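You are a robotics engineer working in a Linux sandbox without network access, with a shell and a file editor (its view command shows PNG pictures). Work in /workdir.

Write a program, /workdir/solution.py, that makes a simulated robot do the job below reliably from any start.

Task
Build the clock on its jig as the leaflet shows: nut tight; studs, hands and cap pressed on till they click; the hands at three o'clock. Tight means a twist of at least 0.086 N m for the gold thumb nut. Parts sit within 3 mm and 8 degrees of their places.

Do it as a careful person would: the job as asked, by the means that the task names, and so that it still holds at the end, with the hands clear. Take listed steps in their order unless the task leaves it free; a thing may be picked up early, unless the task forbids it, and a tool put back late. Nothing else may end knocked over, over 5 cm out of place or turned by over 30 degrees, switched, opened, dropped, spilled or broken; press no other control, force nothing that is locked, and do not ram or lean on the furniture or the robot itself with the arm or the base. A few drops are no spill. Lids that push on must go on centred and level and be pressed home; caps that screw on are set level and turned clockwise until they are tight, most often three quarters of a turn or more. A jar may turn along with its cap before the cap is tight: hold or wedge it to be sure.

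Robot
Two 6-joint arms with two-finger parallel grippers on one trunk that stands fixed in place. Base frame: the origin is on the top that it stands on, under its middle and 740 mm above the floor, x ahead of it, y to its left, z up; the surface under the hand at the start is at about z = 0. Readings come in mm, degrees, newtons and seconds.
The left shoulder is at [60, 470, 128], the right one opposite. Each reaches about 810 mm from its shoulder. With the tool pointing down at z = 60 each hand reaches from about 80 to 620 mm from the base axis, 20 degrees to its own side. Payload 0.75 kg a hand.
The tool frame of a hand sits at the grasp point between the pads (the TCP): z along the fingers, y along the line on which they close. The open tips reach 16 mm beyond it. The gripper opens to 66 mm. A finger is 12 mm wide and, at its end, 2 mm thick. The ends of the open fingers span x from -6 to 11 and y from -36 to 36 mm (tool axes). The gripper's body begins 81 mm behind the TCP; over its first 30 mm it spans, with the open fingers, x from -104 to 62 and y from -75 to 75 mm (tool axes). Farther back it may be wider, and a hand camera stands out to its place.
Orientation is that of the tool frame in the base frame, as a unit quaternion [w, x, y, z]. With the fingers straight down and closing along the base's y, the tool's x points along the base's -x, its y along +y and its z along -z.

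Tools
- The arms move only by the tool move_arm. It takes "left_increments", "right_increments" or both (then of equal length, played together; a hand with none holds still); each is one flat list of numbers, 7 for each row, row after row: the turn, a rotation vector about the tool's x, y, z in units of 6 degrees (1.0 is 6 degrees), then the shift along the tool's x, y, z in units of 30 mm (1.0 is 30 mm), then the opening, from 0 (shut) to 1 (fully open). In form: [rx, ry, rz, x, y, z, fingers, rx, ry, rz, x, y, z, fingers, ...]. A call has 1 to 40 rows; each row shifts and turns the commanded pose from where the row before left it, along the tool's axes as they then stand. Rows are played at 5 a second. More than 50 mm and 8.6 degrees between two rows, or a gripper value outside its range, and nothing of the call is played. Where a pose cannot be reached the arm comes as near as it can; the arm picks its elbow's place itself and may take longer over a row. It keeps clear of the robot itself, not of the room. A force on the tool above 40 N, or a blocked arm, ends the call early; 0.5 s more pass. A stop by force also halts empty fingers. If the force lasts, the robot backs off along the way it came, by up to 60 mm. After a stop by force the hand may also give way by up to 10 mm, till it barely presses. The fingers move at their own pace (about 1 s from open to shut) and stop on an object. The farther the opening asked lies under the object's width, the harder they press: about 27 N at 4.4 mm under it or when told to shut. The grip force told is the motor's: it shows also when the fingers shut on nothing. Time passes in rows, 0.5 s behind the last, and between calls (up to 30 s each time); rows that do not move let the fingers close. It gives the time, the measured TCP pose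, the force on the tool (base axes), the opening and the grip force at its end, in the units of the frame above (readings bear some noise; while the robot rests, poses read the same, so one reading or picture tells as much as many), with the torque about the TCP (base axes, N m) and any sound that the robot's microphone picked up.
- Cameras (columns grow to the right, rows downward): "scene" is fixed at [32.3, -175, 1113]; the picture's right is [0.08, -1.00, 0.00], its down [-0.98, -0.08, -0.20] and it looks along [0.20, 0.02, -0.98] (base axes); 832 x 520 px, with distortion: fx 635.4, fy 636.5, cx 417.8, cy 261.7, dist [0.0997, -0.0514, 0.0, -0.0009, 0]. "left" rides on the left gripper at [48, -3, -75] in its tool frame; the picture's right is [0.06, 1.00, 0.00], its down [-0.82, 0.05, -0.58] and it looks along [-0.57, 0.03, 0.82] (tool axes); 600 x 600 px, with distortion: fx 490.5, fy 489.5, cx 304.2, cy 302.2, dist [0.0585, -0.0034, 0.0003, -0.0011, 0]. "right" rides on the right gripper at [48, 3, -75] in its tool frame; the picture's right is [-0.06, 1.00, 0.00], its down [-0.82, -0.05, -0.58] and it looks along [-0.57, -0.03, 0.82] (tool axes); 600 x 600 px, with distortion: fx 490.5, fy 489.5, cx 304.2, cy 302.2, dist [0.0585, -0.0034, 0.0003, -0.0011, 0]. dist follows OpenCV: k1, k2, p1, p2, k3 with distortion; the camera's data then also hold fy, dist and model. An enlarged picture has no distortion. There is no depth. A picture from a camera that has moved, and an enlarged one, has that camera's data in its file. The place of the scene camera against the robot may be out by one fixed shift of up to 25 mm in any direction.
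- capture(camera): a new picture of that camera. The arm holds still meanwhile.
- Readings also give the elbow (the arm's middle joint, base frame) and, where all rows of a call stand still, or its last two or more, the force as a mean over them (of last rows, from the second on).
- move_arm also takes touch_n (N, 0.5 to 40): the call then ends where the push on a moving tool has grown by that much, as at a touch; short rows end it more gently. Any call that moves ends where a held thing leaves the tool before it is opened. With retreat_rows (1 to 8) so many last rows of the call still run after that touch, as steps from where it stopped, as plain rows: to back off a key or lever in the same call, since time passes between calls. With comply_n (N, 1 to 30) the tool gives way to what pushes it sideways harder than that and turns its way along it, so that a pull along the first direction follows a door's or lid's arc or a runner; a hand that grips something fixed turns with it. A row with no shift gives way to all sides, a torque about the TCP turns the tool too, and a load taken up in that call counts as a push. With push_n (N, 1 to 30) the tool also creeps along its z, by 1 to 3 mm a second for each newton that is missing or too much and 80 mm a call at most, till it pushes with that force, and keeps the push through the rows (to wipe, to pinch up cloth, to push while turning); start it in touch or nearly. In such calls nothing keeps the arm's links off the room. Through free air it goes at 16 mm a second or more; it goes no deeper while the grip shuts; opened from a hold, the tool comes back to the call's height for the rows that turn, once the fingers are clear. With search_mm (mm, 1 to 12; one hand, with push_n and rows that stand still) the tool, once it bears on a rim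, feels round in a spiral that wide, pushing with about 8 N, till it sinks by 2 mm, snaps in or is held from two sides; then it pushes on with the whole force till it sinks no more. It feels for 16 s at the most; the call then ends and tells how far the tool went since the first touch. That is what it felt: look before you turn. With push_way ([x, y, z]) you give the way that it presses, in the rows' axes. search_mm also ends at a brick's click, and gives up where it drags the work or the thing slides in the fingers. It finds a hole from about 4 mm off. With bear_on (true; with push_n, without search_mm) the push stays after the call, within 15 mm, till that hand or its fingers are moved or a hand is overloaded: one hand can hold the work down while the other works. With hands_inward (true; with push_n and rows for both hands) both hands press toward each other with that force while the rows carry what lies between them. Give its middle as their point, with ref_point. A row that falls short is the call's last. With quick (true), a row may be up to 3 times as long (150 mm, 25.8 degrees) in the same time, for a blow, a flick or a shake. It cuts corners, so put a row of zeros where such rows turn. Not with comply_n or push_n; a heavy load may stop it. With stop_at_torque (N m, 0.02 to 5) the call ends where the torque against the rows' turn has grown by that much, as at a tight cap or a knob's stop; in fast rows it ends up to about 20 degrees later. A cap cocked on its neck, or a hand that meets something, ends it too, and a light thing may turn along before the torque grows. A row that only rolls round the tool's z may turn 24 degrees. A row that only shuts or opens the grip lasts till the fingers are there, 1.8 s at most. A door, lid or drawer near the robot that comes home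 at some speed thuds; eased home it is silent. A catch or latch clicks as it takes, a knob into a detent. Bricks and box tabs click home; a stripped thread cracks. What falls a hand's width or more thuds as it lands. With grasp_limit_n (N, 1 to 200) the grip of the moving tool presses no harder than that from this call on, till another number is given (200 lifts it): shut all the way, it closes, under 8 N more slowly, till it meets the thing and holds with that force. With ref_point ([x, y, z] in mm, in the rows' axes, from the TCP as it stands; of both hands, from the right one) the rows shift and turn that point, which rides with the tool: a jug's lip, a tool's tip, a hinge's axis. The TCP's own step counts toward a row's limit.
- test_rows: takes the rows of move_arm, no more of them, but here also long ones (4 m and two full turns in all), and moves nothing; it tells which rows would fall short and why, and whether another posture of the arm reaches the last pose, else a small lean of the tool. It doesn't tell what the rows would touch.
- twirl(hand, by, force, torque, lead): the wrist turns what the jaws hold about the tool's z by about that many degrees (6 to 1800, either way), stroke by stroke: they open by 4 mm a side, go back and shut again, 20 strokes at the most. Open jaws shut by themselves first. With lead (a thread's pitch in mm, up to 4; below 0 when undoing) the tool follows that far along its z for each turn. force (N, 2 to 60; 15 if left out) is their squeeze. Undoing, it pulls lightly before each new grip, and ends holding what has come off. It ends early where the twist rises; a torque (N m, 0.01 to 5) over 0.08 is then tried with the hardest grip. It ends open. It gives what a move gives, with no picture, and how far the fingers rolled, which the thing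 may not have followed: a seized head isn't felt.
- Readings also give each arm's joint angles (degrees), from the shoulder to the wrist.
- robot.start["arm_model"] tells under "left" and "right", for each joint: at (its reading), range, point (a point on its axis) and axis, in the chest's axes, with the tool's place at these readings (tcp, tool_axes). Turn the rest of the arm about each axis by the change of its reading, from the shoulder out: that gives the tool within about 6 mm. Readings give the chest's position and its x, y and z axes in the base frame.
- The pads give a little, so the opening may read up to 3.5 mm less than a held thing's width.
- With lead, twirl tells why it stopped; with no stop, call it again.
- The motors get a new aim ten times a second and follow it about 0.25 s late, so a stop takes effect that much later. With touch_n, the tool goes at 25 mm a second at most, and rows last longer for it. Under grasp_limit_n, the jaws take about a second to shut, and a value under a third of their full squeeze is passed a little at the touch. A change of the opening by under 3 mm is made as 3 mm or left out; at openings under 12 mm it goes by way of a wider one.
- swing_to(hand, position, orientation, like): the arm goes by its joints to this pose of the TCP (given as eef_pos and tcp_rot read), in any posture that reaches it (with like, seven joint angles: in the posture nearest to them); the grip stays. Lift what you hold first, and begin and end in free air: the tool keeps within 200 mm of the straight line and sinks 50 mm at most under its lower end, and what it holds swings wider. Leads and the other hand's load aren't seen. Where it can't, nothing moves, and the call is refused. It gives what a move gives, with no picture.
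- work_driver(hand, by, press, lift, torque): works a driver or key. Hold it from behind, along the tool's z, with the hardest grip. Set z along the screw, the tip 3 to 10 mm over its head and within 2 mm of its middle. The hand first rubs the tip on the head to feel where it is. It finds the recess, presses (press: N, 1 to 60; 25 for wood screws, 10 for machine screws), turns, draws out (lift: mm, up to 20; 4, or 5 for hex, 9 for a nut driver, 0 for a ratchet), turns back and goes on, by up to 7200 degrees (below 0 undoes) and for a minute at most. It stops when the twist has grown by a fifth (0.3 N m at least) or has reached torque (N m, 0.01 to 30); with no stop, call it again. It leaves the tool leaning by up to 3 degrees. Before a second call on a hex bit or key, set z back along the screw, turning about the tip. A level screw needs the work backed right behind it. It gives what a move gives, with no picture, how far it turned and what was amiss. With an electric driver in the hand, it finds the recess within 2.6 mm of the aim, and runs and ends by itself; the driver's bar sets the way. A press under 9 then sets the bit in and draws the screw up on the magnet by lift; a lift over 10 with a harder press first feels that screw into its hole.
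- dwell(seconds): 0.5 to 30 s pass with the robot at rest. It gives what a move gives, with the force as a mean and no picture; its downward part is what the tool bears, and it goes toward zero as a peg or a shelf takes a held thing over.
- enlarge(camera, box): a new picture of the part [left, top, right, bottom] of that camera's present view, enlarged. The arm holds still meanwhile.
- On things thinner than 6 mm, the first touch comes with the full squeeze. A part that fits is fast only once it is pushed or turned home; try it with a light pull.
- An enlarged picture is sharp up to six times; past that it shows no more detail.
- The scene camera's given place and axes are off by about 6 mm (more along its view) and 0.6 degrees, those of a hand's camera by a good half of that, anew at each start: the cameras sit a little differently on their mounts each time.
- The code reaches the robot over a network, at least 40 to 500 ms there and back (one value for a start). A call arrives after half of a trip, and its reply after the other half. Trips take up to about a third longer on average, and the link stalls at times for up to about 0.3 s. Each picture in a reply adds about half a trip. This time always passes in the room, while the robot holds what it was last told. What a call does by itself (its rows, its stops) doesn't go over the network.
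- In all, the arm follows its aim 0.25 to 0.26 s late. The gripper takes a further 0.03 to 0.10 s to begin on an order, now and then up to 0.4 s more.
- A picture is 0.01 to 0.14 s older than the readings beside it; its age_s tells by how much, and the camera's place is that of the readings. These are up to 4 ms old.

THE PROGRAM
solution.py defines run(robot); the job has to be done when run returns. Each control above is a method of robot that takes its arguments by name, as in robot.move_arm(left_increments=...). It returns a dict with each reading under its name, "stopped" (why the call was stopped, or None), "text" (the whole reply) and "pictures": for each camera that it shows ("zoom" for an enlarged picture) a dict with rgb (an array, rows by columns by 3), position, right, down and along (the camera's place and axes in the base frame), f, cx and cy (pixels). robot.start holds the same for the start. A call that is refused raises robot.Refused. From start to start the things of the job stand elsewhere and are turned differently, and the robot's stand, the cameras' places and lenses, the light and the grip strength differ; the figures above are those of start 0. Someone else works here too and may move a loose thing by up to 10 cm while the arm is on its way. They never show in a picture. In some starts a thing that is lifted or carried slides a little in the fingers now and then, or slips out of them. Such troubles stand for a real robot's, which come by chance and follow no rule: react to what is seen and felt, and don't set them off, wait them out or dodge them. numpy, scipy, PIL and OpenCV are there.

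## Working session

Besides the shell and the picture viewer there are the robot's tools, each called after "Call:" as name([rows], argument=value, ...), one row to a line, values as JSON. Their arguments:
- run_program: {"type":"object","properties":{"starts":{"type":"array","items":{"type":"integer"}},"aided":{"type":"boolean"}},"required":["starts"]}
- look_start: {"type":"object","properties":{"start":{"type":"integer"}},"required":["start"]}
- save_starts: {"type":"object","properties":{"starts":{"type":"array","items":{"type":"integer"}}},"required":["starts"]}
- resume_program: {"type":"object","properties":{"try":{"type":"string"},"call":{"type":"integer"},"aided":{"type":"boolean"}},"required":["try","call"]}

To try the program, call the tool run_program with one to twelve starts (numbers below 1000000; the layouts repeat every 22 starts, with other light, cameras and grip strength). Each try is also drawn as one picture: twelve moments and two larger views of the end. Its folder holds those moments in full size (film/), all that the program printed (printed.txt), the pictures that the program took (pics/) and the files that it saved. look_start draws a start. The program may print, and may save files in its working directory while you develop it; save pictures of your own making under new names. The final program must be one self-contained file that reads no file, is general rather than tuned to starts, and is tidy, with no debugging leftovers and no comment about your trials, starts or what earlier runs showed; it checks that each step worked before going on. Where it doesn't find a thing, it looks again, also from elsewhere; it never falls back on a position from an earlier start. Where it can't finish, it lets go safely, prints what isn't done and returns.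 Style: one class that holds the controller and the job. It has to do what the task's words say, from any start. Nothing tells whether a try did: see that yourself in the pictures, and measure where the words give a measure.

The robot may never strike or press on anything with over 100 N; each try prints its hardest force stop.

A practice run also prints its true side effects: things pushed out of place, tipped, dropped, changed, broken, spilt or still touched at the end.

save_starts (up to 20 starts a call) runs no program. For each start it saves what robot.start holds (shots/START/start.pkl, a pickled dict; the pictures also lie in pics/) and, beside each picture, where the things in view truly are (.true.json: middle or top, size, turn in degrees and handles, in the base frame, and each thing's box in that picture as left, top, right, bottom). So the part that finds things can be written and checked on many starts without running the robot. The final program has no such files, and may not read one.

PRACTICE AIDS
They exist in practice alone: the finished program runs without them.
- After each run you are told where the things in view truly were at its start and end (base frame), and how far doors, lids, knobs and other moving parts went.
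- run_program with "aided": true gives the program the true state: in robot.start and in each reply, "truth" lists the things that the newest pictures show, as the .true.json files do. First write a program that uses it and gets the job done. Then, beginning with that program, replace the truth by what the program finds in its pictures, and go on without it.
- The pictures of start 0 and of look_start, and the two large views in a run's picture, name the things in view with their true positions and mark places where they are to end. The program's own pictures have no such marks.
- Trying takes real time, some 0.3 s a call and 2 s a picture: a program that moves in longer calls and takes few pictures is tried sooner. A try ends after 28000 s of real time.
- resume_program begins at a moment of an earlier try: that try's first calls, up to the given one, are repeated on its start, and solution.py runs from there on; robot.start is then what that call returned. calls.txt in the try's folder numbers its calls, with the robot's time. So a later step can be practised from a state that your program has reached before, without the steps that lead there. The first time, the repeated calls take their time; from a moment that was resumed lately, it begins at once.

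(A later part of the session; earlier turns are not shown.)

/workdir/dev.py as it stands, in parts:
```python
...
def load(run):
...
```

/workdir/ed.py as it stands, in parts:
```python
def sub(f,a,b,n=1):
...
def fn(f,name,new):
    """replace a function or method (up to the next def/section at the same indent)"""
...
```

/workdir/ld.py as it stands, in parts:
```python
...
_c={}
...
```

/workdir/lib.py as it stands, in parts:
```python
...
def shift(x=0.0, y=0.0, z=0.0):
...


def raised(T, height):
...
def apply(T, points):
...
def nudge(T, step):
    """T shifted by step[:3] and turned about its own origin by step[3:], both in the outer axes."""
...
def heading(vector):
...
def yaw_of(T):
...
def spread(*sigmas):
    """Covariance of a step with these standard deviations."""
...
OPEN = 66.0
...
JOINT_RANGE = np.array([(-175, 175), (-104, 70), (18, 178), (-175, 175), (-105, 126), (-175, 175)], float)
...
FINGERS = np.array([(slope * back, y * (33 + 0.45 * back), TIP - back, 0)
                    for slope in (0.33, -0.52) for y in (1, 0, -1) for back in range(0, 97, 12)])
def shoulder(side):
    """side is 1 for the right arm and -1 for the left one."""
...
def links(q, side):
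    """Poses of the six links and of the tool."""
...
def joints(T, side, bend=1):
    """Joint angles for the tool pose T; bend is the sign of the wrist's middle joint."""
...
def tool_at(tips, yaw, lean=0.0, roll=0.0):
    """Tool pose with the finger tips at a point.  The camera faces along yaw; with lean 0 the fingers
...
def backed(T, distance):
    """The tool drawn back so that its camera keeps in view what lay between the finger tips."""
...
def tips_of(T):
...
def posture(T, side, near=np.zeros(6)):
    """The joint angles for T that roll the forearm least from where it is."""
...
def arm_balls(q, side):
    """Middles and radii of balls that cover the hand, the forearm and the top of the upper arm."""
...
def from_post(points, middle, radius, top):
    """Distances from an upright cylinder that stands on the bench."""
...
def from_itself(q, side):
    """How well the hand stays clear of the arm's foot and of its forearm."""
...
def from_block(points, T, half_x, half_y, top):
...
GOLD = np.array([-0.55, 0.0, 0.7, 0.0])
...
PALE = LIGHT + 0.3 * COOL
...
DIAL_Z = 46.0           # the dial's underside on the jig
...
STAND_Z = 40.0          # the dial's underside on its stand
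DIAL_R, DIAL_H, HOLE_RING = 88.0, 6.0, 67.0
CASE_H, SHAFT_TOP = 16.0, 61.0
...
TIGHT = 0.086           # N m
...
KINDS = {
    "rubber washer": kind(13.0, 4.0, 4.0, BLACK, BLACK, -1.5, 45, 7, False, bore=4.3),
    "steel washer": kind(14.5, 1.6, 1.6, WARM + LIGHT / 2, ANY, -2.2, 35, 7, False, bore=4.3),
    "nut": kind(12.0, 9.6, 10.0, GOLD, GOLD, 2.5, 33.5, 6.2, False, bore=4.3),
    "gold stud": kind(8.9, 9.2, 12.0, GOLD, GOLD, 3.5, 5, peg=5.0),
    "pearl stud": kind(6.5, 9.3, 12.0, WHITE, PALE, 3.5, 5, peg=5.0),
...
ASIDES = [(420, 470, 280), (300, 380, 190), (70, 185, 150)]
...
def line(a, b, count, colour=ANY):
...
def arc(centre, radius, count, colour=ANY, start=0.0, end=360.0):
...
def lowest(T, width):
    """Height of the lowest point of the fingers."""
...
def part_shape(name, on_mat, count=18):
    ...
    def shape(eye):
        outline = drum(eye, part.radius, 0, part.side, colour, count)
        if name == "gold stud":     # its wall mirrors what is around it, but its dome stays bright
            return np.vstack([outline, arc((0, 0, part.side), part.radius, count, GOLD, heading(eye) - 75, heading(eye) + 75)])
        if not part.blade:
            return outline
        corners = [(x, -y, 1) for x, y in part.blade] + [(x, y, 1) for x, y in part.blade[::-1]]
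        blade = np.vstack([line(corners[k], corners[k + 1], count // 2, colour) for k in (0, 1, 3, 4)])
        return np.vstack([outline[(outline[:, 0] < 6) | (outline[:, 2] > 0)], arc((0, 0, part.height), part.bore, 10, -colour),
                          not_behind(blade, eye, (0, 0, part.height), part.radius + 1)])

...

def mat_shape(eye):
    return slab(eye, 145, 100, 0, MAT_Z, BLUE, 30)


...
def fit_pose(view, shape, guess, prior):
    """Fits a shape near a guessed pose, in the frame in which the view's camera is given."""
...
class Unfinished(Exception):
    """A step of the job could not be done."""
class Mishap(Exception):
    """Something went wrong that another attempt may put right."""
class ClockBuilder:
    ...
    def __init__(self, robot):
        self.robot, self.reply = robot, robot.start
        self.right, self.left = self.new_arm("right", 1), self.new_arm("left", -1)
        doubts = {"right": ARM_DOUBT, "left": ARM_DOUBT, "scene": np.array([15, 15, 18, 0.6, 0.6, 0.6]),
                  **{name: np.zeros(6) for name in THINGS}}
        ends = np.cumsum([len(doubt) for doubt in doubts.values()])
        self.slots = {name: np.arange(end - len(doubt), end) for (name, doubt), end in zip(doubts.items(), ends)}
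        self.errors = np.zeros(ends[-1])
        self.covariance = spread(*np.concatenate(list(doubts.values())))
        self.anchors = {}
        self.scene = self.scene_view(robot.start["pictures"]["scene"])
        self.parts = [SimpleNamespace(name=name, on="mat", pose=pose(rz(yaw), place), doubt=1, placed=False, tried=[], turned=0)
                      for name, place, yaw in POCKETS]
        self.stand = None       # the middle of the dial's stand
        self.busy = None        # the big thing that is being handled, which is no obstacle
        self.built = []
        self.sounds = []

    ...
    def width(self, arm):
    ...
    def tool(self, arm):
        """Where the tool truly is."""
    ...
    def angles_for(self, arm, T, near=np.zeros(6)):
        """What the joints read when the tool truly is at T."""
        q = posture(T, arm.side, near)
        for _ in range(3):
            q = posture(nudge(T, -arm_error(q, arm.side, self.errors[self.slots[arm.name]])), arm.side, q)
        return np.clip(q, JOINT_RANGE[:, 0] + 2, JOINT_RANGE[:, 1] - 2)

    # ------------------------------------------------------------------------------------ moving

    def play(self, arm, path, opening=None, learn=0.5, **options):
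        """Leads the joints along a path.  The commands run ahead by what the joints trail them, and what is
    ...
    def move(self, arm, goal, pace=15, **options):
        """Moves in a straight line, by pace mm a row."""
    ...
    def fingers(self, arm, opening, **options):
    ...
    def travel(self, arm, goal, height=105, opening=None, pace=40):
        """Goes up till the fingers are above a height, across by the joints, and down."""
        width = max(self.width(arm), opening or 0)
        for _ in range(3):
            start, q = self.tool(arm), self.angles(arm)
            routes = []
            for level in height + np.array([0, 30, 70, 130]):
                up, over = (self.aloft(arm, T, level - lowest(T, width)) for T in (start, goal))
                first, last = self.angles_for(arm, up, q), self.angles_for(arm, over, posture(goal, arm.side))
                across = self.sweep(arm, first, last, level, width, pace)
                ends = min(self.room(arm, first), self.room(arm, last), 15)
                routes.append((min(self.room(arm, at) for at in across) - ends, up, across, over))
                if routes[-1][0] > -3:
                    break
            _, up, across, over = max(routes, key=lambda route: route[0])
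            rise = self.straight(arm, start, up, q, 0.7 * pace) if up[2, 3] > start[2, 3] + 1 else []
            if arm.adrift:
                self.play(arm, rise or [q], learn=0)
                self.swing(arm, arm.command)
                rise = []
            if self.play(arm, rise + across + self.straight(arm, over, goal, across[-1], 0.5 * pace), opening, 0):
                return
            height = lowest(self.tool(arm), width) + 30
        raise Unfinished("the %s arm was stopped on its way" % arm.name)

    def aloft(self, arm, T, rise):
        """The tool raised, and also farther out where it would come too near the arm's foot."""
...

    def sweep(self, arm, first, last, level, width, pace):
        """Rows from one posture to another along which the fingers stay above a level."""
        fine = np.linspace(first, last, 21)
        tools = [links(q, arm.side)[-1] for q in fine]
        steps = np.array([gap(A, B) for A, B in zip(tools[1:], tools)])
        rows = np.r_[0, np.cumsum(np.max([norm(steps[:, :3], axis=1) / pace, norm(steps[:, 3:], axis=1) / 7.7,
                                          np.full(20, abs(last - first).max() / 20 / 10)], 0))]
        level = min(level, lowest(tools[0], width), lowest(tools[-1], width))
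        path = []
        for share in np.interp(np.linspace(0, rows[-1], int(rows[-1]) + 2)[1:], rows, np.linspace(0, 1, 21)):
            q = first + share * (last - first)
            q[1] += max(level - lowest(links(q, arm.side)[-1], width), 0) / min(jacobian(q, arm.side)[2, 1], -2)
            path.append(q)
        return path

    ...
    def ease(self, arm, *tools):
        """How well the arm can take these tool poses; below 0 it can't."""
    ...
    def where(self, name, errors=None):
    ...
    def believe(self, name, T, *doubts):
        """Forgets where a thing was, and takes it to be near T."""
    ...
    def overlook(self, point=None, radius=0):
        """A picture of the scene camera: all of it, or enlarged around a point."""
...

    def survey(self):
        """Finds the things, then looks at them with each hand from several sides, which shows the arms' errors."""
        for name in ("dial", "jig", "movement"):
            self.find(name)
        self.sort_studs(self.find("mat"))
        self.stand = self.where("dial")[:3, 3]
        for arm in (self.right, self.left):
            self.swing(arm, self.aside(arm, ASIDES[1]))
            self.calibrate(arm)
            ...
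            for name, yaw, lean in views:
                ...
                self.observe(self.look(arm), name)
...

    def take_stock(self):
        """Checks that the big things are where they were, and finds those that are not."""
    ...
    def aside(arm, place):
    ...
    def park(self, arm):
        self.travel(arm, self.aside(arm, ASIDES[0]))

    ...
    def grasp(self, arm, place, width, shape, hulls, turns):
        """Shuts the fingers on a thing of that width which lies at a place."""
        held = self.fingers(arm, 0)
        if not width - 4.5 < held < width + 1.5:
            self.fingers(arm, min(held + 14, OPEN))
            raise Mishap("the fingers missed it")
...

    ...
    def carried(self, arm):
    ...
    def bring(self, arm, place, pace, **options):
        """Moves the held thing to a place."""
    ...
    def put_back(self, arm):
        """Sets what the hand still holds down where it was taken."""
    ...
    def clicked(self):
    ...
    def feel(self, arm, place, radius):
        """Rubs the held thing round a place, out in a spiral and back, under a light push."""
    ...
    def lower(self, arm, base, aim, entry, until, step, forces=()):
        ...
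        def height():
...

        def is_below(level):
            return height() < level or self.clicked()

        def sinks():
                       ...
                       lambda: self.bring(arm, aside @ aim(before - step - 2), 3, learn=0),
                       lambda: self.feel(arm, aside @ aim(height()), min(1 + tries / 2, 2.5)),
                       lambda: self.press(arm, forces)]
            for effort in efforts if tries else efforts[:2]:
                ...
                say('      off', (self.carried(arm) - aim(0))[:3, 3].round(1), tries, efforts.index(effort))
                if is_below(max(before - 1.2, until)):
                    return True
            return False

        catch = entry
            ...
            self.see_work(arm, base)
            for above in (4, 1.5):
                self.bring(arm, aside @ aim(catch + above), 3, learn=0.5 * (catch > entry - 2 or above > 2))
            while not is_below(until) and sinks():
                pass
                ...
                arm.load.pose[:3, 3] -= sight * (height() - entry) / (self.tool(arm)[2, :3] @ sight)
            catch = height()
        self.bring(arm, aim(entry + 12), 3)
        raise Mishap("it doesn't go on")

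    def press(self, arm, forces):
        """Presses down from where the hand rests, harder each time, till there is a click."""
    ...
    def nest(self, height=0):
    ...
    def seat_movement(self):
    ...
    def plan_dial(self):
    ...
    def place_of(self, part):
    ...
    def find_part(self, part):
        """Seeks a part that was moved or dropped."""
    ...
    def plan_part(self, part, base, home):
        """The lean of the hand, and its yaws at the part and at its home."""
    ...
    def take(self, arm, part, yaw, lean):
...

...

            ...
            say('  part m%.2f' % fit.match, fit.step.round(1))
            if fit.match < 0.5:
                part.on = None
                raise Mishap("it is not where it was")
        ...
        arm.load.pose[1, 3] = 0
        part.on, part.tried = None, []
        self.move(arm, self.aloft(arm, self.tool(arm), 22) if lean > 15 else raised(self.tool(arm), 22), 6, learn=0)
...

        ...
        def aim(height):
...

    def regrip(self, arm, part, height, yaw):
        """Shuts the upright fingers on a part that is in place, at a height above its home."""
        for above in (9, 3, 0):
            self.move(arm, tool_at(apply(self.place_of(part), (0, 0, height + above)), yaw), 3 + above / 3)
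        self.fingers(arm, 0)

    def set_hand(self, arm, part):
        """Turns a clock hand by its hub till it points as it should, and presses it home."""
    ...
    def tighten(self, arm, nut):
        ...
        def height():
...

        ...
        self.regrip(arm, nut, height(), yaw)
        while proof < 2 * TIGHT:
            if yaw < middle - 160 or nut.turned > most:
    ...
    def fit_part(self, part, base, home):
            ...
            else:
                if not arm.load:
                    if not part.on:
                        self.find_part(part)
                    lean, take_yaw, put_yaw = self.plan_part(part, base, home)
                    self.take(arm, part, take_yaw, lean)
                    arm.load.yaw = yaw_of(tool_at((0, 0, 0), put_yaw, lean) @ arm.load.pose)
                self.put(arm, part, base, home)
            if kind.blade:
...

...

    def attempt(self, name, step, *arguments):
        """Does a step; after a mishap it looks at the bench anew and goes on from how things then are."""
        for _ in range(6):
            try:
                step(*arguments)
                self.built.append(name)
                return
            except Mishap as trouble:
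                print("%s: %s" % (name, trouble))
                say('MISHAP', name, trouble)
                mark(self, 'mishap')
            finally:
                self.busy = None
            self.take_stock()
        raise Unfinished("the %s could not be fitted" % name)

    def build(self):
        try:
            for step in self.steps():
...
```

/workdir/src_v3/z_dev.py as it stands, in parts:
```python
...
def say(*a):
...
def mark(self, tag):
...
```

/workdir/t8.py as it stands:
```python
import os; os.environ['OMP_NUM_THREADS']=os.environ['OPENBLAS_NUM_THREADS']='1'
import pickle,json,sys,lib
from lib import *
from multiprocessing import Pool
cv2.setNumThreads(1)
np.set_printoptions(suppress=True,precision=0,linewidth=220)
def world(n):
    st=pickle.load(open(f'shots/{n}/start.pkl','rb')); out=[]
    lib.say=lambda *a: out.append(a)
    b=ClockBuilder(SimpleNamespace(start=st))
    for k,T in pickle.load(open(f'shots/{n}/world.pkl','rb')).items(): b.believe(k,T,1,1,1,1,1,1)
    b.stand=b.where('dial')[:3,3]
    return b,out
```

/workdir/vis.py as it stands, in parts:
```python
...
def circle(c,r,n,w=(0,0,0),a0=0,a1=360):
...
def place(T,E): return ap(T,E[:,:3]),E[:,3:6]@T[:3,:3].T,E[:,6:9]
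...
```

View /workdir/v/a.png

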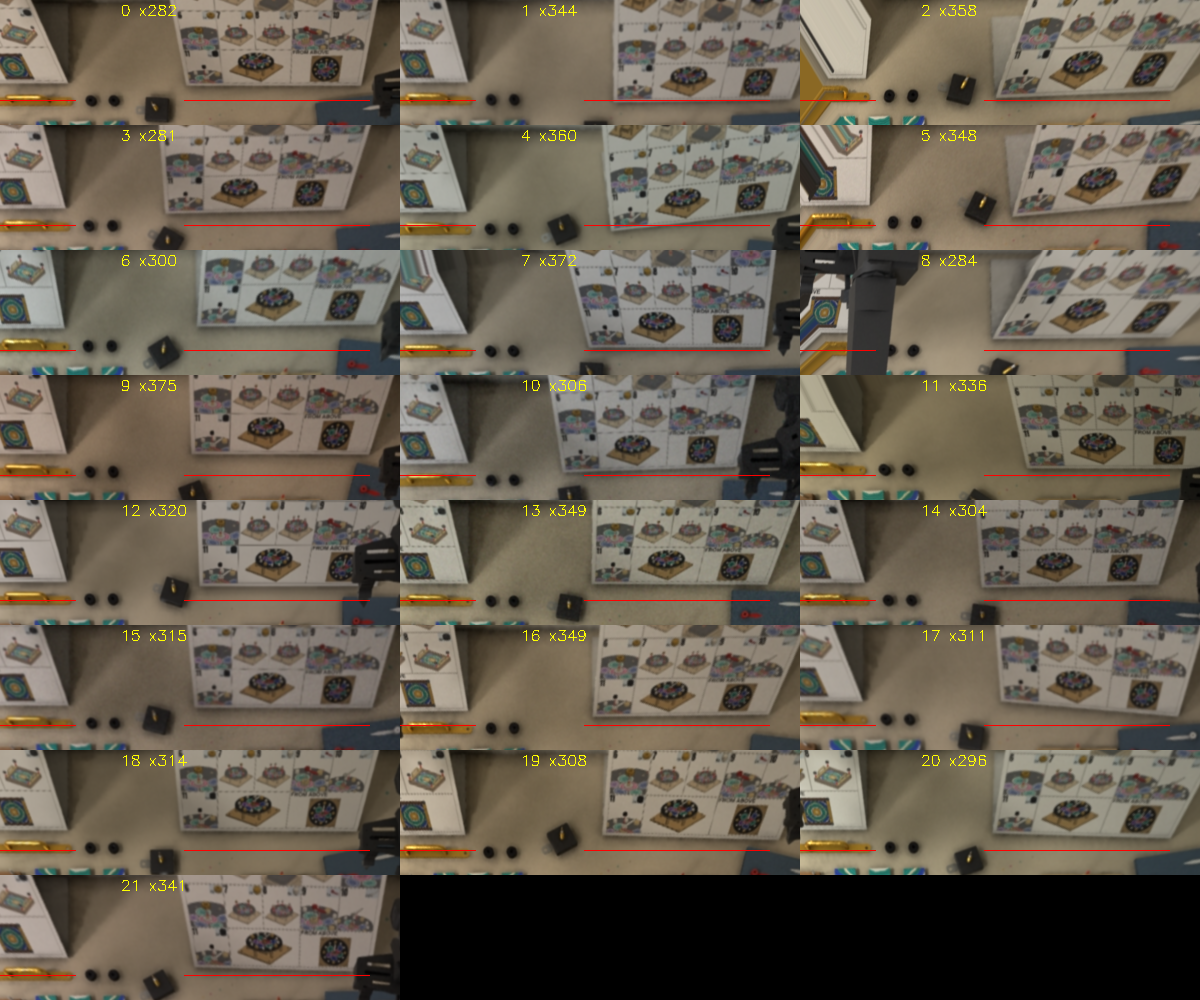

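```bash
cd /workdir && cat > e.py <<'EOF'
from ed import *
sub('b','''        if name == "gold stud":     # its wall mirrors what is around it, but its dome stays bright
            return np.vstack([outline, arc((0, 0, part.side), part.radius, count, GOLD, heading(eye) - 75, heading(eye) + 75)])''',
'''        if name == "gold stud" or name == "cap" and on_mat:     # the wall mirrors what is around it, but the dome doesn't
            return np.vstack([outline, arc((0, 0, part.side), part.radius, count, colour, heading(eye) - 75, heading(eye) + 75)])''')
sub('e','''            if fit.match < 0.5:
                part.on = None''','''            if fit.match < 0.42:
                part.on = None''')
sub('d','''            for level in height + np.array([0, 30, 70, 130]):
                up, over = (self.aloft(arm, T, level - lowest(T, width)) for T in (start, goal))
                first, last = self.angles_for(arm, up, q), self.angles_for(arm, over, posture(goal, arm.side))
                across = self.sweep(arm, first, last, level, width, pace)''',
'''            for extra, bow in ((0, 0), (30, 0), (70, 0), (30, 10), (130, 0), (70, 22)):
                up, over = (self.aloft(arm, T, height + extra - lowest(T, width)) for T in (start, goal))
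                first, last = self.angles_for(arm, up, q), self.angles_for(arm, over, posture(goal, arm.side))
                across = self.sweep(arm, first, last, bow, height + extra, width, pace)''')
sub('d','''    def sweep(self, arm, first, last, level, width, pace):
        """Rows from one posture to another along which the fingers stay above a level."""''',
'''    def sweep(self, arm, first, last, bow, level, width, pace):
        """Rows from one posture to another along which the fingers stay above a level, and the shoulder
        draws the arm up by the angle bow."""''')
sub('d','''            q = first + share * (last - first)
''','''            q = first + share * (last - first) - (0, bow * np.sin(np.pi * share), 0, 0, 0, 0)
''')
fn('d','room','''
    def from_backdrop(self, points):
        """Distances from the walls and from the two leaflets that lean behind the work."""
        x, y, z = (points - self.where("jig")[:3, 3]).T
        leaflets = np.max([(158 - x) * 0.85 + z * 0.53, np.minimum(abs(y) - 280, 480 - y), z - 280], 0)
        return np.min([y + 402, 380 - x, leaflets], 0)

    def room(self, arm, q):
        """The least distance of the arm from the things around it and from the ends of its joints."""
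        true = q + self.errors[self.slots[arm.name][:6]]
        at, radii = arm_balls(true, arm.side)
        jig, dial, movement = (self.where(name)[:3, 3] for name in ("jig", "dial", "movement"))
        other = self.left if arm is self.right else self.right
        distances = [at[:, 2] + 3, self.from_backdrop(at), from_block(at, shift(jig[0], jig[1] + 600), 165, 255, 18),
                     from_post(at, np.zeros(2), 22, 2000), from_post(at, np.zeros(2), 50, 70),
                     from_post(at, jig, 88, 54), from_post(at, jig, 4, 86), from_block(at, self.where("jig"), 95, 95, 8),
                     from_block(at, self.where("mat"), 145, 100, 28), from_post(at, self.stand, 36, STAND_Z + 2),
                     from_post(at, shoulder(other.side), 105, 450)]
        if self.busy != "dial":
            distances.append(from_post(at, dial, DIAL_R, dial[2] + DIAL_H))
        if self.busy != "movement":
            distances += [from_post(at, movement, 45, movement[2] + CASE_H), from_post(at, movement, 4, movement[2] + SHAFT_TOP)]
        return min((np.min(distances, 0) - radii).min(), self.from_backdrop(apply(links(true, arm.side)[-1], FINGERS[:, :3])).min(),
                   from_itself(q, arm.side), 2 * np.minimum(q - JOINT_RANGE[:, 0], JOINT_RANGE[:, 1] - q).min())
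''')
sub('e','''        self.travel(arm, self.aside(arm, ASIDES[0]))''','''        self.travel(arm, self.aside(arm, ASIDES[0] if arm is self.right else ASIDES[1]))''')
sub('e','''        def is_below(level):
            return height() < level or self.clicked()
''','''        def is_below(level):
            return self.clicked() or height() < level and norm((self.carried(arm) - aim(0))[:2, 3]) < step + 0.5
''')
sub('e','''                       lambda: self.feel(arm, aside @ aim(height()), min(1 + tries / 2, 2.5)),
                       lambda: self.press(arm, forces)]''','''                       lambda: self.feel(arm, aside @ aim(height()), min(1 + tries / 2, 2.5))]''')
sub('e','''            for above in (4, 1.5):
                self.bring(arm, aside @ aim(catch + above), 3, learn=0.5 * (catch > entry - 2 or above > 2))
''','''            for _ in range(3):
                for above in (4, 1.5):
                    self.bring(arm, aside @ aim(catch + above), 3, learn=0.5 * (catch > entry - 2 or above > 2))
                if norm((self.carried(arm) - aside @ aim(0))[:2, 3]) < step / 3.5:
                    break
                self.bring(arm, aside @ aim(catch + 7), 3)
''')
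sub('e','''                if is_below(max(before - 1.2, until)):
                    return True''','''                if is_below(max(before - 1.2, until)):
                    return True
                if height() < before - 1.2:
                    break''')
fn('e','attempt','''
    def attempt(self, name, step, *arguments):
        """Does a step; after a mishap it looks at the bench anew and goes on from how things then are."""
        for tries in range(6):
            try:
                if tries:
                    self.take_stock()
                step(*arguments)
                self.built.append(name)
                return
            except Mishap as trouble:
                print("%s: %s" % (name, trouble))
                say('MISHAP', name, trouble)
                mark(self, 'mishap')
            finally:
                self.busy = None
        raise Unfinished("the %s could not be fitted" % name)
''')
EOF
python3 e.py; cat t16.py; python3 - <<'EOF'
import glob,re,numpy as np,collections
D=collections.defaultdict(list)
for d in sorted(glob.glob('runs/038_*')):
    name='movement'
    for l in open(d+'/out.txt'):
        m=re.match(r'(\d+) plan ([a-z ]+) \[',l)
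        if m: name=m.group(2)
        m=re.match(r'(\d+) +off \[(.*)\] (\d+)',l)
        if m and not(d.endswith('57') and name=='cap'): D[name].append(np.hypot(*[float(x) for x in m.group(2).split()][:2]))
for k,v in D.items(): print(k,len(v),np.percentile(v,[50,90,99,100]).round(1))
EOF
```

```text
from t8 import *
import glob,time
np.set_printoptions(precision=1)
D=pickle.load(open(glob.glob('runs/036*/guard.pkl')[0],'rb'))
print(np.percentile([from_foot(tool_at((v,y,z),yaw,lean),1) for y,z,yaw,lean,op,v in D if abs(yaw)<10],[0,10,50,90,100]))
def job(n):
    b,out=world(n); b.believe('dial',raised(b.where('jig'),DIAL_Z),1,1,1,1,1,1); b.believe('movement',b.nest(),1,1,1,1,1,1)
    for k,p in enumerate([p for p in b.parts if KINDS[p.name].peg]): p.name='gold stud' if k in (2,5,8,10) else 'pearl stud'
    t=time.time()
    for s in b.steps():
        if len(s)==5: b.plan_part(*s[2:]); s[2].on,s[2].pose,s[2].placed=s[3],s[4],True
    return n,round(time.time()-t),[(o[1][:5],*o[2].round().astype(int).tolist()) for o in out if o[2][0]<7]
if __name__=='__main__':
    for r in Pool(2).map(job,range(22)): print(*r)
movement 32 [0.7 1.2 2.2 2.4]
rubber washer 120 [0.7 1.  2.  2.2]
steel washer 85 [0.5 1.  1.9 1.9]
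nut 91 [0.4 1.2 1.9 1.9]
gold stud 105 [0.5 0.8 2.2 2.3]
pearl stud 228 [0.4 0.9 2.3 2.7]
hour hand 98 [0.5 1.  1.4 1.8]
minute hand 68 [0.5 1.2 1.6 1.8]
cap 24 [0.3 1.1 1.6 1.7]
```

```bash
cd /workdir && cat > e.py <<'EOF'
from ed import *
sub('e','''            catch = height()
''','''            catch = height() if is_below(np.inf) else entry
''')
fn('e','regrip','''
    def regrip(self, arm, part, height, yaw):
        """Shuts the upright fingers on a part that is in place, at a height above its home."""
        for above in (9, 3, 0):
            self.move(arm, tool_at(apply(self.place_of(part), (0, 0, height + above)), yaw), 3 + above / 3)
        self.shut_on(arm, 2 * KINDS[part.name].radius)
''')
fn('e','grasp','''
    def shut_on(self, arm, width):
        """Shuts the fingers on a thing of that width."""
        held = self.fingers(arm, 0)
        if not width - 4.5 < held < width + 1.5:
            self.fingers(arm, min(max(held, width) + 14, OPEN))
            raise Mishap("the fingers missed it")

    def grasp(self, arm, place, width, shape, hulls, turns):
        """Takes hold of a thing which lies at a place."""
        self.shut_on(arm, width)
        arm.load = SimpleNamespace(pose=inv(self.tool(arm)) @ place, origin=place, width=self.width(arm),
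                                   shape=shape, hulls=hulls, turns=turns)
''')
sub('e','''        while proof < 2 * TIGHT:''','''        while proof < 1.3 * TIGHT:''')
sub('e','''1.2, 2)
                self.fingers(arm, 0)
            step = min(10 if twist > 0.07 else 40, yaw - middle + 165)''','''1.2, 2)
                self.shut_on(arm, 2 * KINDS["nut"].radius)
            step = min(6 if proof else 10 if twist > 0.07 else 20 if height() < 3.1 else 40, yaw - middle + 165)''')
sub('e','''        part.on, part.tried = None, []''','''        part.source, part.on, part.tried = part.on, None, []''')
sub('e','''        finally:
            part.last_seen = tips_of(self.tool(arm))''','''        finally:
            part.last_seen = tips_of(self.tool(arm))
            if arm.load:
                self.put_back(arm)
                part.on, part.doubt = part.source, 4''')
sub('e','''                if not arm.load:
                    if not part.on:
                        self.find_part(part)
                    lean, take_yaw, put_yaw = self.plan_part(part, base, home)
                    self.take(arm, part, take_yaw, lean)
                    arm.load.yaw = yaw_of(tool_at((0, 0, 0), put_yaw, lean) @ arm.load.pose)
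''','''                if not part.on:
                    self.find_part(part)
                lean, take_yaw, put_yaw = self.plan_part(part, base, home)
                self.take(arm, part, take_yaw, lean)
                arm.load.yaw = yaw_of(tool_at((0, 0, 0), put_yaw, lean) @ arm.load.pose)
''')
EOF
python3 e.py && python3 mk.py && python3 t16.py; grep -h "fingers 0 ->" runs/038*/out.txt | awk '{printf "%.0f\n",$5}' | sort -n | uniq -c | tr '\n' ' '; ls t9.py t1[0-7].py; grep -l plan_dial t*.py
```

```text
[-5.6 -1.3  0.8  2.2  8. ]
0 10 [('minut', -2, 0, 143, 45)]
1 10 []
2 9 []
3 13 [('pearl', 1, 30, 15, 140)]
4 10 []
5 9 []
6 9 []
7 8 []
8 9 []
9 8 []
10 10 []
11 13 []
12 10 []
13 7 []
14 8 []
15 8 []
16 9 []
17 9 []
18 10 []
19 9 []
20 11 [('pearl', 0, 30, 28, 137)]
21 9 []
     10 0       3 5      21 6      70 11      29 12      17 13       9 14      43 16       1 17      80 22      31 23       9 24       6 26       6 27 t10.py
t11.py
t12.py
t13.py
t14.py
t15.py
t16.py
t17.py
t9.py
```

```bash
cd /workdir && cat > t20.py <<'EOF'
from t8 import *
import time
class Stop(Exception): pass
def job(n):
    b,out=world(n)
    def stop(*a,**k): raise Stop
    b.travel=stop
    try: b.seat_movement()
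    except Stop: pass
    b.believe('movement',b.nest(),1,1,1,1,1,1); b.busy='dial'; b.plan_dial()
    return n,[tuple(round(x) if isinstance(x,float) else x for x in o[1:]) for o in out]
if __name__=='__main__':
    for r in Pool(2).map(job,range(22)): print(*r)
    b,out=world(0); b.believe('dial',raised(b.where('jig'),DIAL_Z),1,1,1,1,1,1); b.believe('movement',b.nest(),1,1,1,1,1,1)
    p=[p for p in b.parts if p.name=='minute hand'][0]; here=b.place_of(p); print(here[:3,3]-b.where('jig')[:3,3],yaw_of(here))
    for a in range(-45,46,15):
      for e in (0,180):
        T=tool_at(apply(here,(0,0,2.3)),yaw_of(here)+e+a,0); q=posture(T,1); at,r=arm_balls(q,1)
        print(e+a,round(b.ease(b.right,T,backed(T,40))),round((b.from_backdrop(at)-r).min()),(at-b.where('jig')[:3,3])[np.argmin(b.from_backdrop(at)-r)],end='; ')
EOF
python3 t20.py; grep -h "plan minute" runs/03[08]*/out.txt | cut -d[ -f2 | tr -s ' ' | tr '\n' ' '
```

```text
0 [('left', -70, -35, 14), ('right', (165, 90), 29)]
1 [('right', 90, -35, 22), ('right', (200, 90), 29)]
2 [('left', -10, -45, -2), ('right', (195, 90), 29)]
3 [('right', 40, -35, 22), ('left', (75, 90), 16)]
4 [('left', -20, -45, 10), ('right', (165, 90), 29)]
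5 [('right', -180, 0, -5), ('right', (195, 90), 29)]
6 [('left', -30, -35, 19), ('left', (135, -90), 21)]
7 [('right', 60, -35, 22), ('right', (200, 90), 29)]
8 [('right', 0, -20, 23), ('left', (130, 90), 23)]
9 [('right', 20, -35, 22), ('right', (195, 90), 29)]
10 [('left', -60, -35, 18), ('right', (195, 90), 29)]
11 [('right', 30, -35, 22), ('right', (200, 90), 29)]
12 [('right', -180, 0, -5), ('left', (130, 90), 24)]
13 [('left', 10, -45, 9), ('right', (165, 90), 29)]
14 [('right', 50, -20, 21), ('left', (135, 90), 19)]
15 [('left', -20, -45, 3), ('right', (195, -90), 29)]
16 [('right', 20, -20, 23), ('right', (195, -90), 29)]
17 [('right', 40, -35, 22), ('left', (125, -90), 25)]
18 [('left', -60, -45, 10), ('left', (75, -90), 16)]
19 [('right', -180, 0, -5), ('right', (165, 90), 29)]
20 [('right', 40, -35, 17), ('left', (135, 90), 19)]
21 [('left', -10, -45, 12), ('left', (140, -90), 26)]
[ 146. -261.   11.] 97.71464956414468
-45 -9 10 [ 205. -183.  139.]; 135 1 13 [ 200. -302.  109.]; -30 -8 6 [ 209. -287.  109.]; 150 -8 6 [ 209. -287.  109.]; -15 -10 2 [ 213. -270.  109.]; 165 -10 2 [ 213. -270.  109.]; 0 -10 2 [ 213. -252.  109.]; 180 -10 2 [ 213. -252.  109.]; 15 -8 6 [ 208. -235.  109.]; 195 -8 6 [ 208. -235.  109.]; 30 -5 14 [ 199. -220.  109.]; 210 -9 14 [ 199. -220.  109.]; 45 1 10 [ 196. -284.  109.]; 225 -5 17 [ 224. -321.  139.];  15.2 0. 44.2 -45.4]  23.4 0. 71.9 -14.3]  23.4 0. 82.3 -15. ] 13.4 20. 83.1 0.4]  23.4 0. 79.7 -15.4]  23.3 0. 87.2 -14.2]  23.4 0. 75.5 -15.5]  23. 0. 65.2 -29.7]  23. 0. 53.4 -30. ]  23. 0. 69. -30.3]  19.6 0. 43.1 -44.8] 23.7 0. 73.3 0.4]  23.4 0. 82.3 -15.3]  23.4 0. 77.8 -14.9]  23.4 0. 81.5 -15.1]  23. 0. 65.2 -30.2]  15.4 10. 37.5 -45.2]  23.4 0. 76.7 -14.3]  23.4 0. 77.1 -15. ] 18.6 20. 75.4 -0.1]  23.4 0. 72.9 -14.8]  23.4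 0. 73.6 -15.3]  23.4 0. 83.9 -15. ] 
```

```bash
cd /workdir && ls shots | tr '\n' ' '; cat > t21.py <<'EOF'
from t8 import *
np.set_printoptions(precision=1)
def leaflet_shape(eye):
    c=[np.array(p,float) for p in ((0,210,2),(0,-210,2),(150,-210,262),(150,210,262))]
    return np.vstack([line(c[k],c[(k+1)%4],30,PALE) for k in range(4)])
tiles=[]
for n in range(22):
    b,_=world(n); v=b.scene; j=b.where('jig')
    f=fit_pose(v,leaflet_shape,shift(*j[:3,3])@shift(185),spread(20,40,3,0.5,1.5,4))
    print(n,'%.2f'%f.match,len(f.at),f.step)
    im=np.clip(v.image[...,:3],0,255).astype(np.uint8).copy()
    for p,o in zip(f.at,f.on_edge): cv2.circle(im,tuple(p.round().astype(int)),1,(0,200,0) if o else (255,0,0),-1)
    c=f.at.mean(0); tiles.append(cv2.getRectSubPix(im,(320,240),(float(c[0]),float(c[1]))))
cv2.imwrite('v/a.png',np.vstack([np.hstack(tiles[i:i+4]) for i in range(0,12,4)])[...,::-1])
EOF
python3 t21.py
```

```text
0 1 10 11 12 13 14 15 16 17 18 19 2 20 21 3 4 5 6 7 8 9 0 1.00 83 [10.5  3.9 -1.7  0.1  0.2  0.1]
1 0.98 114 [-31.3 -61.6  10.8  -0.3  -0.    0.7]
2 1.00 120 [-20.5 -11.5  13.7  -0.4   0.2   1.9]
3 1.00 120 [-0.3 52.4 20.  -0.6  0.7  0.9]
4 0.97 93 [-16.4 -53.7   2.4   0.    0.1   6.6]
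5 1.00 120 [  4.4 -52.3  16.3  -1.1   0.6   4.2]
6 1.00 120 [ 24.8 -21.1  18.5  -0.5   0.3  -0. ]
7 1.00 81 [-18.4  -2.8   0.7  -0.1  -0.6   0.1]
8 1.00 120 [-1.5 -3.2  9.1 -0.5  0.9  0.1]
9 1.00 77 [21.  -9.7  7.7 -0.5 -2.1 -0.4]
10 0.97 79 [-10.4  61.2  -2.8  -0.    0.6   1.9]
11 0.83 108 [ -10.  -103.7    2.2    0.6    2.8    0.2]
12 0.74 86 [  7.4 -27.9   1.9  -0.1  -2.4   0.1]
13 1.00 111 [11.2 -8.3  4.3 -0.2  0.2 -0.3]
14 1.00 102 [ 5.  14.   9.6  0.1  0.1  0.9]
15 1.00 86 [ 13.3 -17.2   7.   -0.6  -1.8  -0.4]
16 1.00 104 [ -3.7 -10.7   3.3  -0.3   0.2   0.5]
17 1.00 120 [  6.8 -33.7  14.5   0.2  -0.3  -4.8]
18 1.00 76 [18.4 16.6  4.1 -0.1 -1.1 -0.3]
19 0.93 120 [  1.2 -33.7   7.4  -0.2   0.4  -1.8]
20 1.00 115 [ 3.7 -9.4 13.3 -0.5  0.3 -2.1]
21 0.97 120 [-12.9 -17.1   2.9   0.1  -0.2  -1.4]
```

View /workdir/v/a.png

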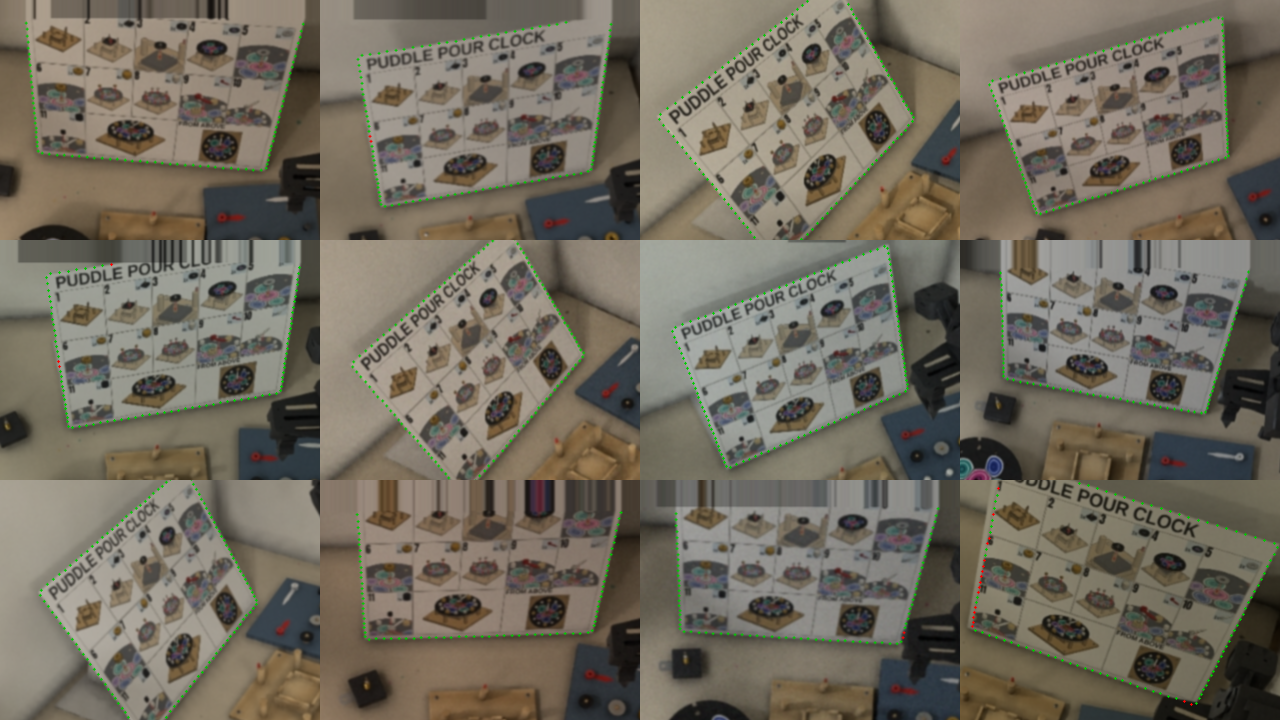

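```bash
cd /workdir && cat > e.py <<'EOF'
from ed import *
sub('b','''def mat_shape(eye):''','''def leaflet_shape(eye):
    """The leaflet leans back along x."""
    corners = (0, 210, 2), (0, -210, 2), (150, -210, 262), (150, 210, 262)
    return np.vstack([line(corners[k - 1], corners[k], 30, PALE) for k in range(4)])


def mat_shape(eye):''')
fn('d','from_backdrop','''
    def from_backdrop(self, points):
        """Distances from the walls, from the leaflet and from the one that belongs to the next kit on the bench."""
        points = points - self.where("jig")[:3, 3]
        distances = [points[:, 1] + 402, 380 - points[:, 0]]
        for leaflet in (self.leaflet, shift(185, 705)):
            x, y, z = apply(inv(leaflet), points).T
            distances.append(np.max([0.5 * z - 0.87 * x, abs(y) - 210, z - 265], 0) - 14)
        return np.min(distances, 0)
''')
sub('d','''        self.stand = None       # the middle of the dial's stand
''','''        self.stand = None       # the middle of the dial's stand
        self.leaflet = None     # its pose, from the middle of the jig
''')
sub('e','''    def survey(self):''','''    def find_leaflet(self):
        jig = shift(*self.where("jig")[:3, 3])
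        fit = fit_pose(self.overlook(), leaflet_shape, jig @ shift(185), spread(20, 40, 3, 0.5, 1.5, 4))
        self.leaflet = nudge(shift(185), fit.step * (1, 1, 0, 0, 0, 1) * (fit.match > 0.55))

    def survey(self):''')
sub('e','''        self.stand = self.where("dial")[:3, 3]
''','''        self.find_leaflet()
        self.stand = self.where("dial")[:3, 3]
''')
EOF
python3 e.py && python3 mk.py && sed -i "s/^    b.stand=b.where('dial')\[:3,3\]/    b.stand=b.where('dial')[:3,3]; b.overlook=lambda: b.scene; b.find_leaflet()/" t8.py && python3 t20.py | head -22 && python3 t16.py | grep -v '\[\]'
```

```text
0 [('left', -70, -35, 14), ('right', (165, 90), 29)]
1 [('right', 90, -35, 22), ('right', (200, 90), 29)]
2 [('left', 0, -45, 12), ('right', (195, 90), 29)]
3 [('right', 40, -35, 22), ('left', (75, 90), 16)]
4 [('left', -20, -45, 12), ('right', (165, 90), 29)]
5 [('left', 10, -45, 12), ('right', (195, 90), 29)]
6 [('left', -30, -35, 21), ('left', (135, -90), 21)]
7 [('right', 60, -35, 22), ('right', (200, 90), 29)]
8 [('right', 0, -20, 23), ('left', (130, 90), 23)]
9 [('right', 20, -35, 22), ('right', (195, 90), 29)]
10 [('left', -60, -35, 18), ('right', (195, 90), 29)]
11 [('right', 30, -35, 22), ('right', (200, 90), 29)]
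12 [('left', 10, -45, 12), ('left', (130, 90), 24)]
13 [('right', 50, -35, 12), ('right', (165, 90), 29)]
14 [('right', 50, -20, 22), ('left', (135, 90), 19)]
15 [('right', 60, -45, 12), ('right', (195, -90), 29)]
16 [('right', 20, -20, 23), ('right', (195, -90), 29)]
17 [('right', 40, -35, 22), ('left', (125, -90), 25)]
18 [('right', 90, -45, 12), ('left', (75, -90), 16)]
19 [('right', 30, -45, 12), ('right', (165, 90), 29)]
20 [('right', 50, -35, 21), ('left', (135, 90), 19)]
21 [('right', 50, -45, 12), ('left', (140, -90), 26)]
[-5.6 -1.3  0.8  2.2  8. ]
3 13 [('pearl', 1, 30, 15, 140)]
20 10 [('pearl', 0, 30, 28, 137)]
```

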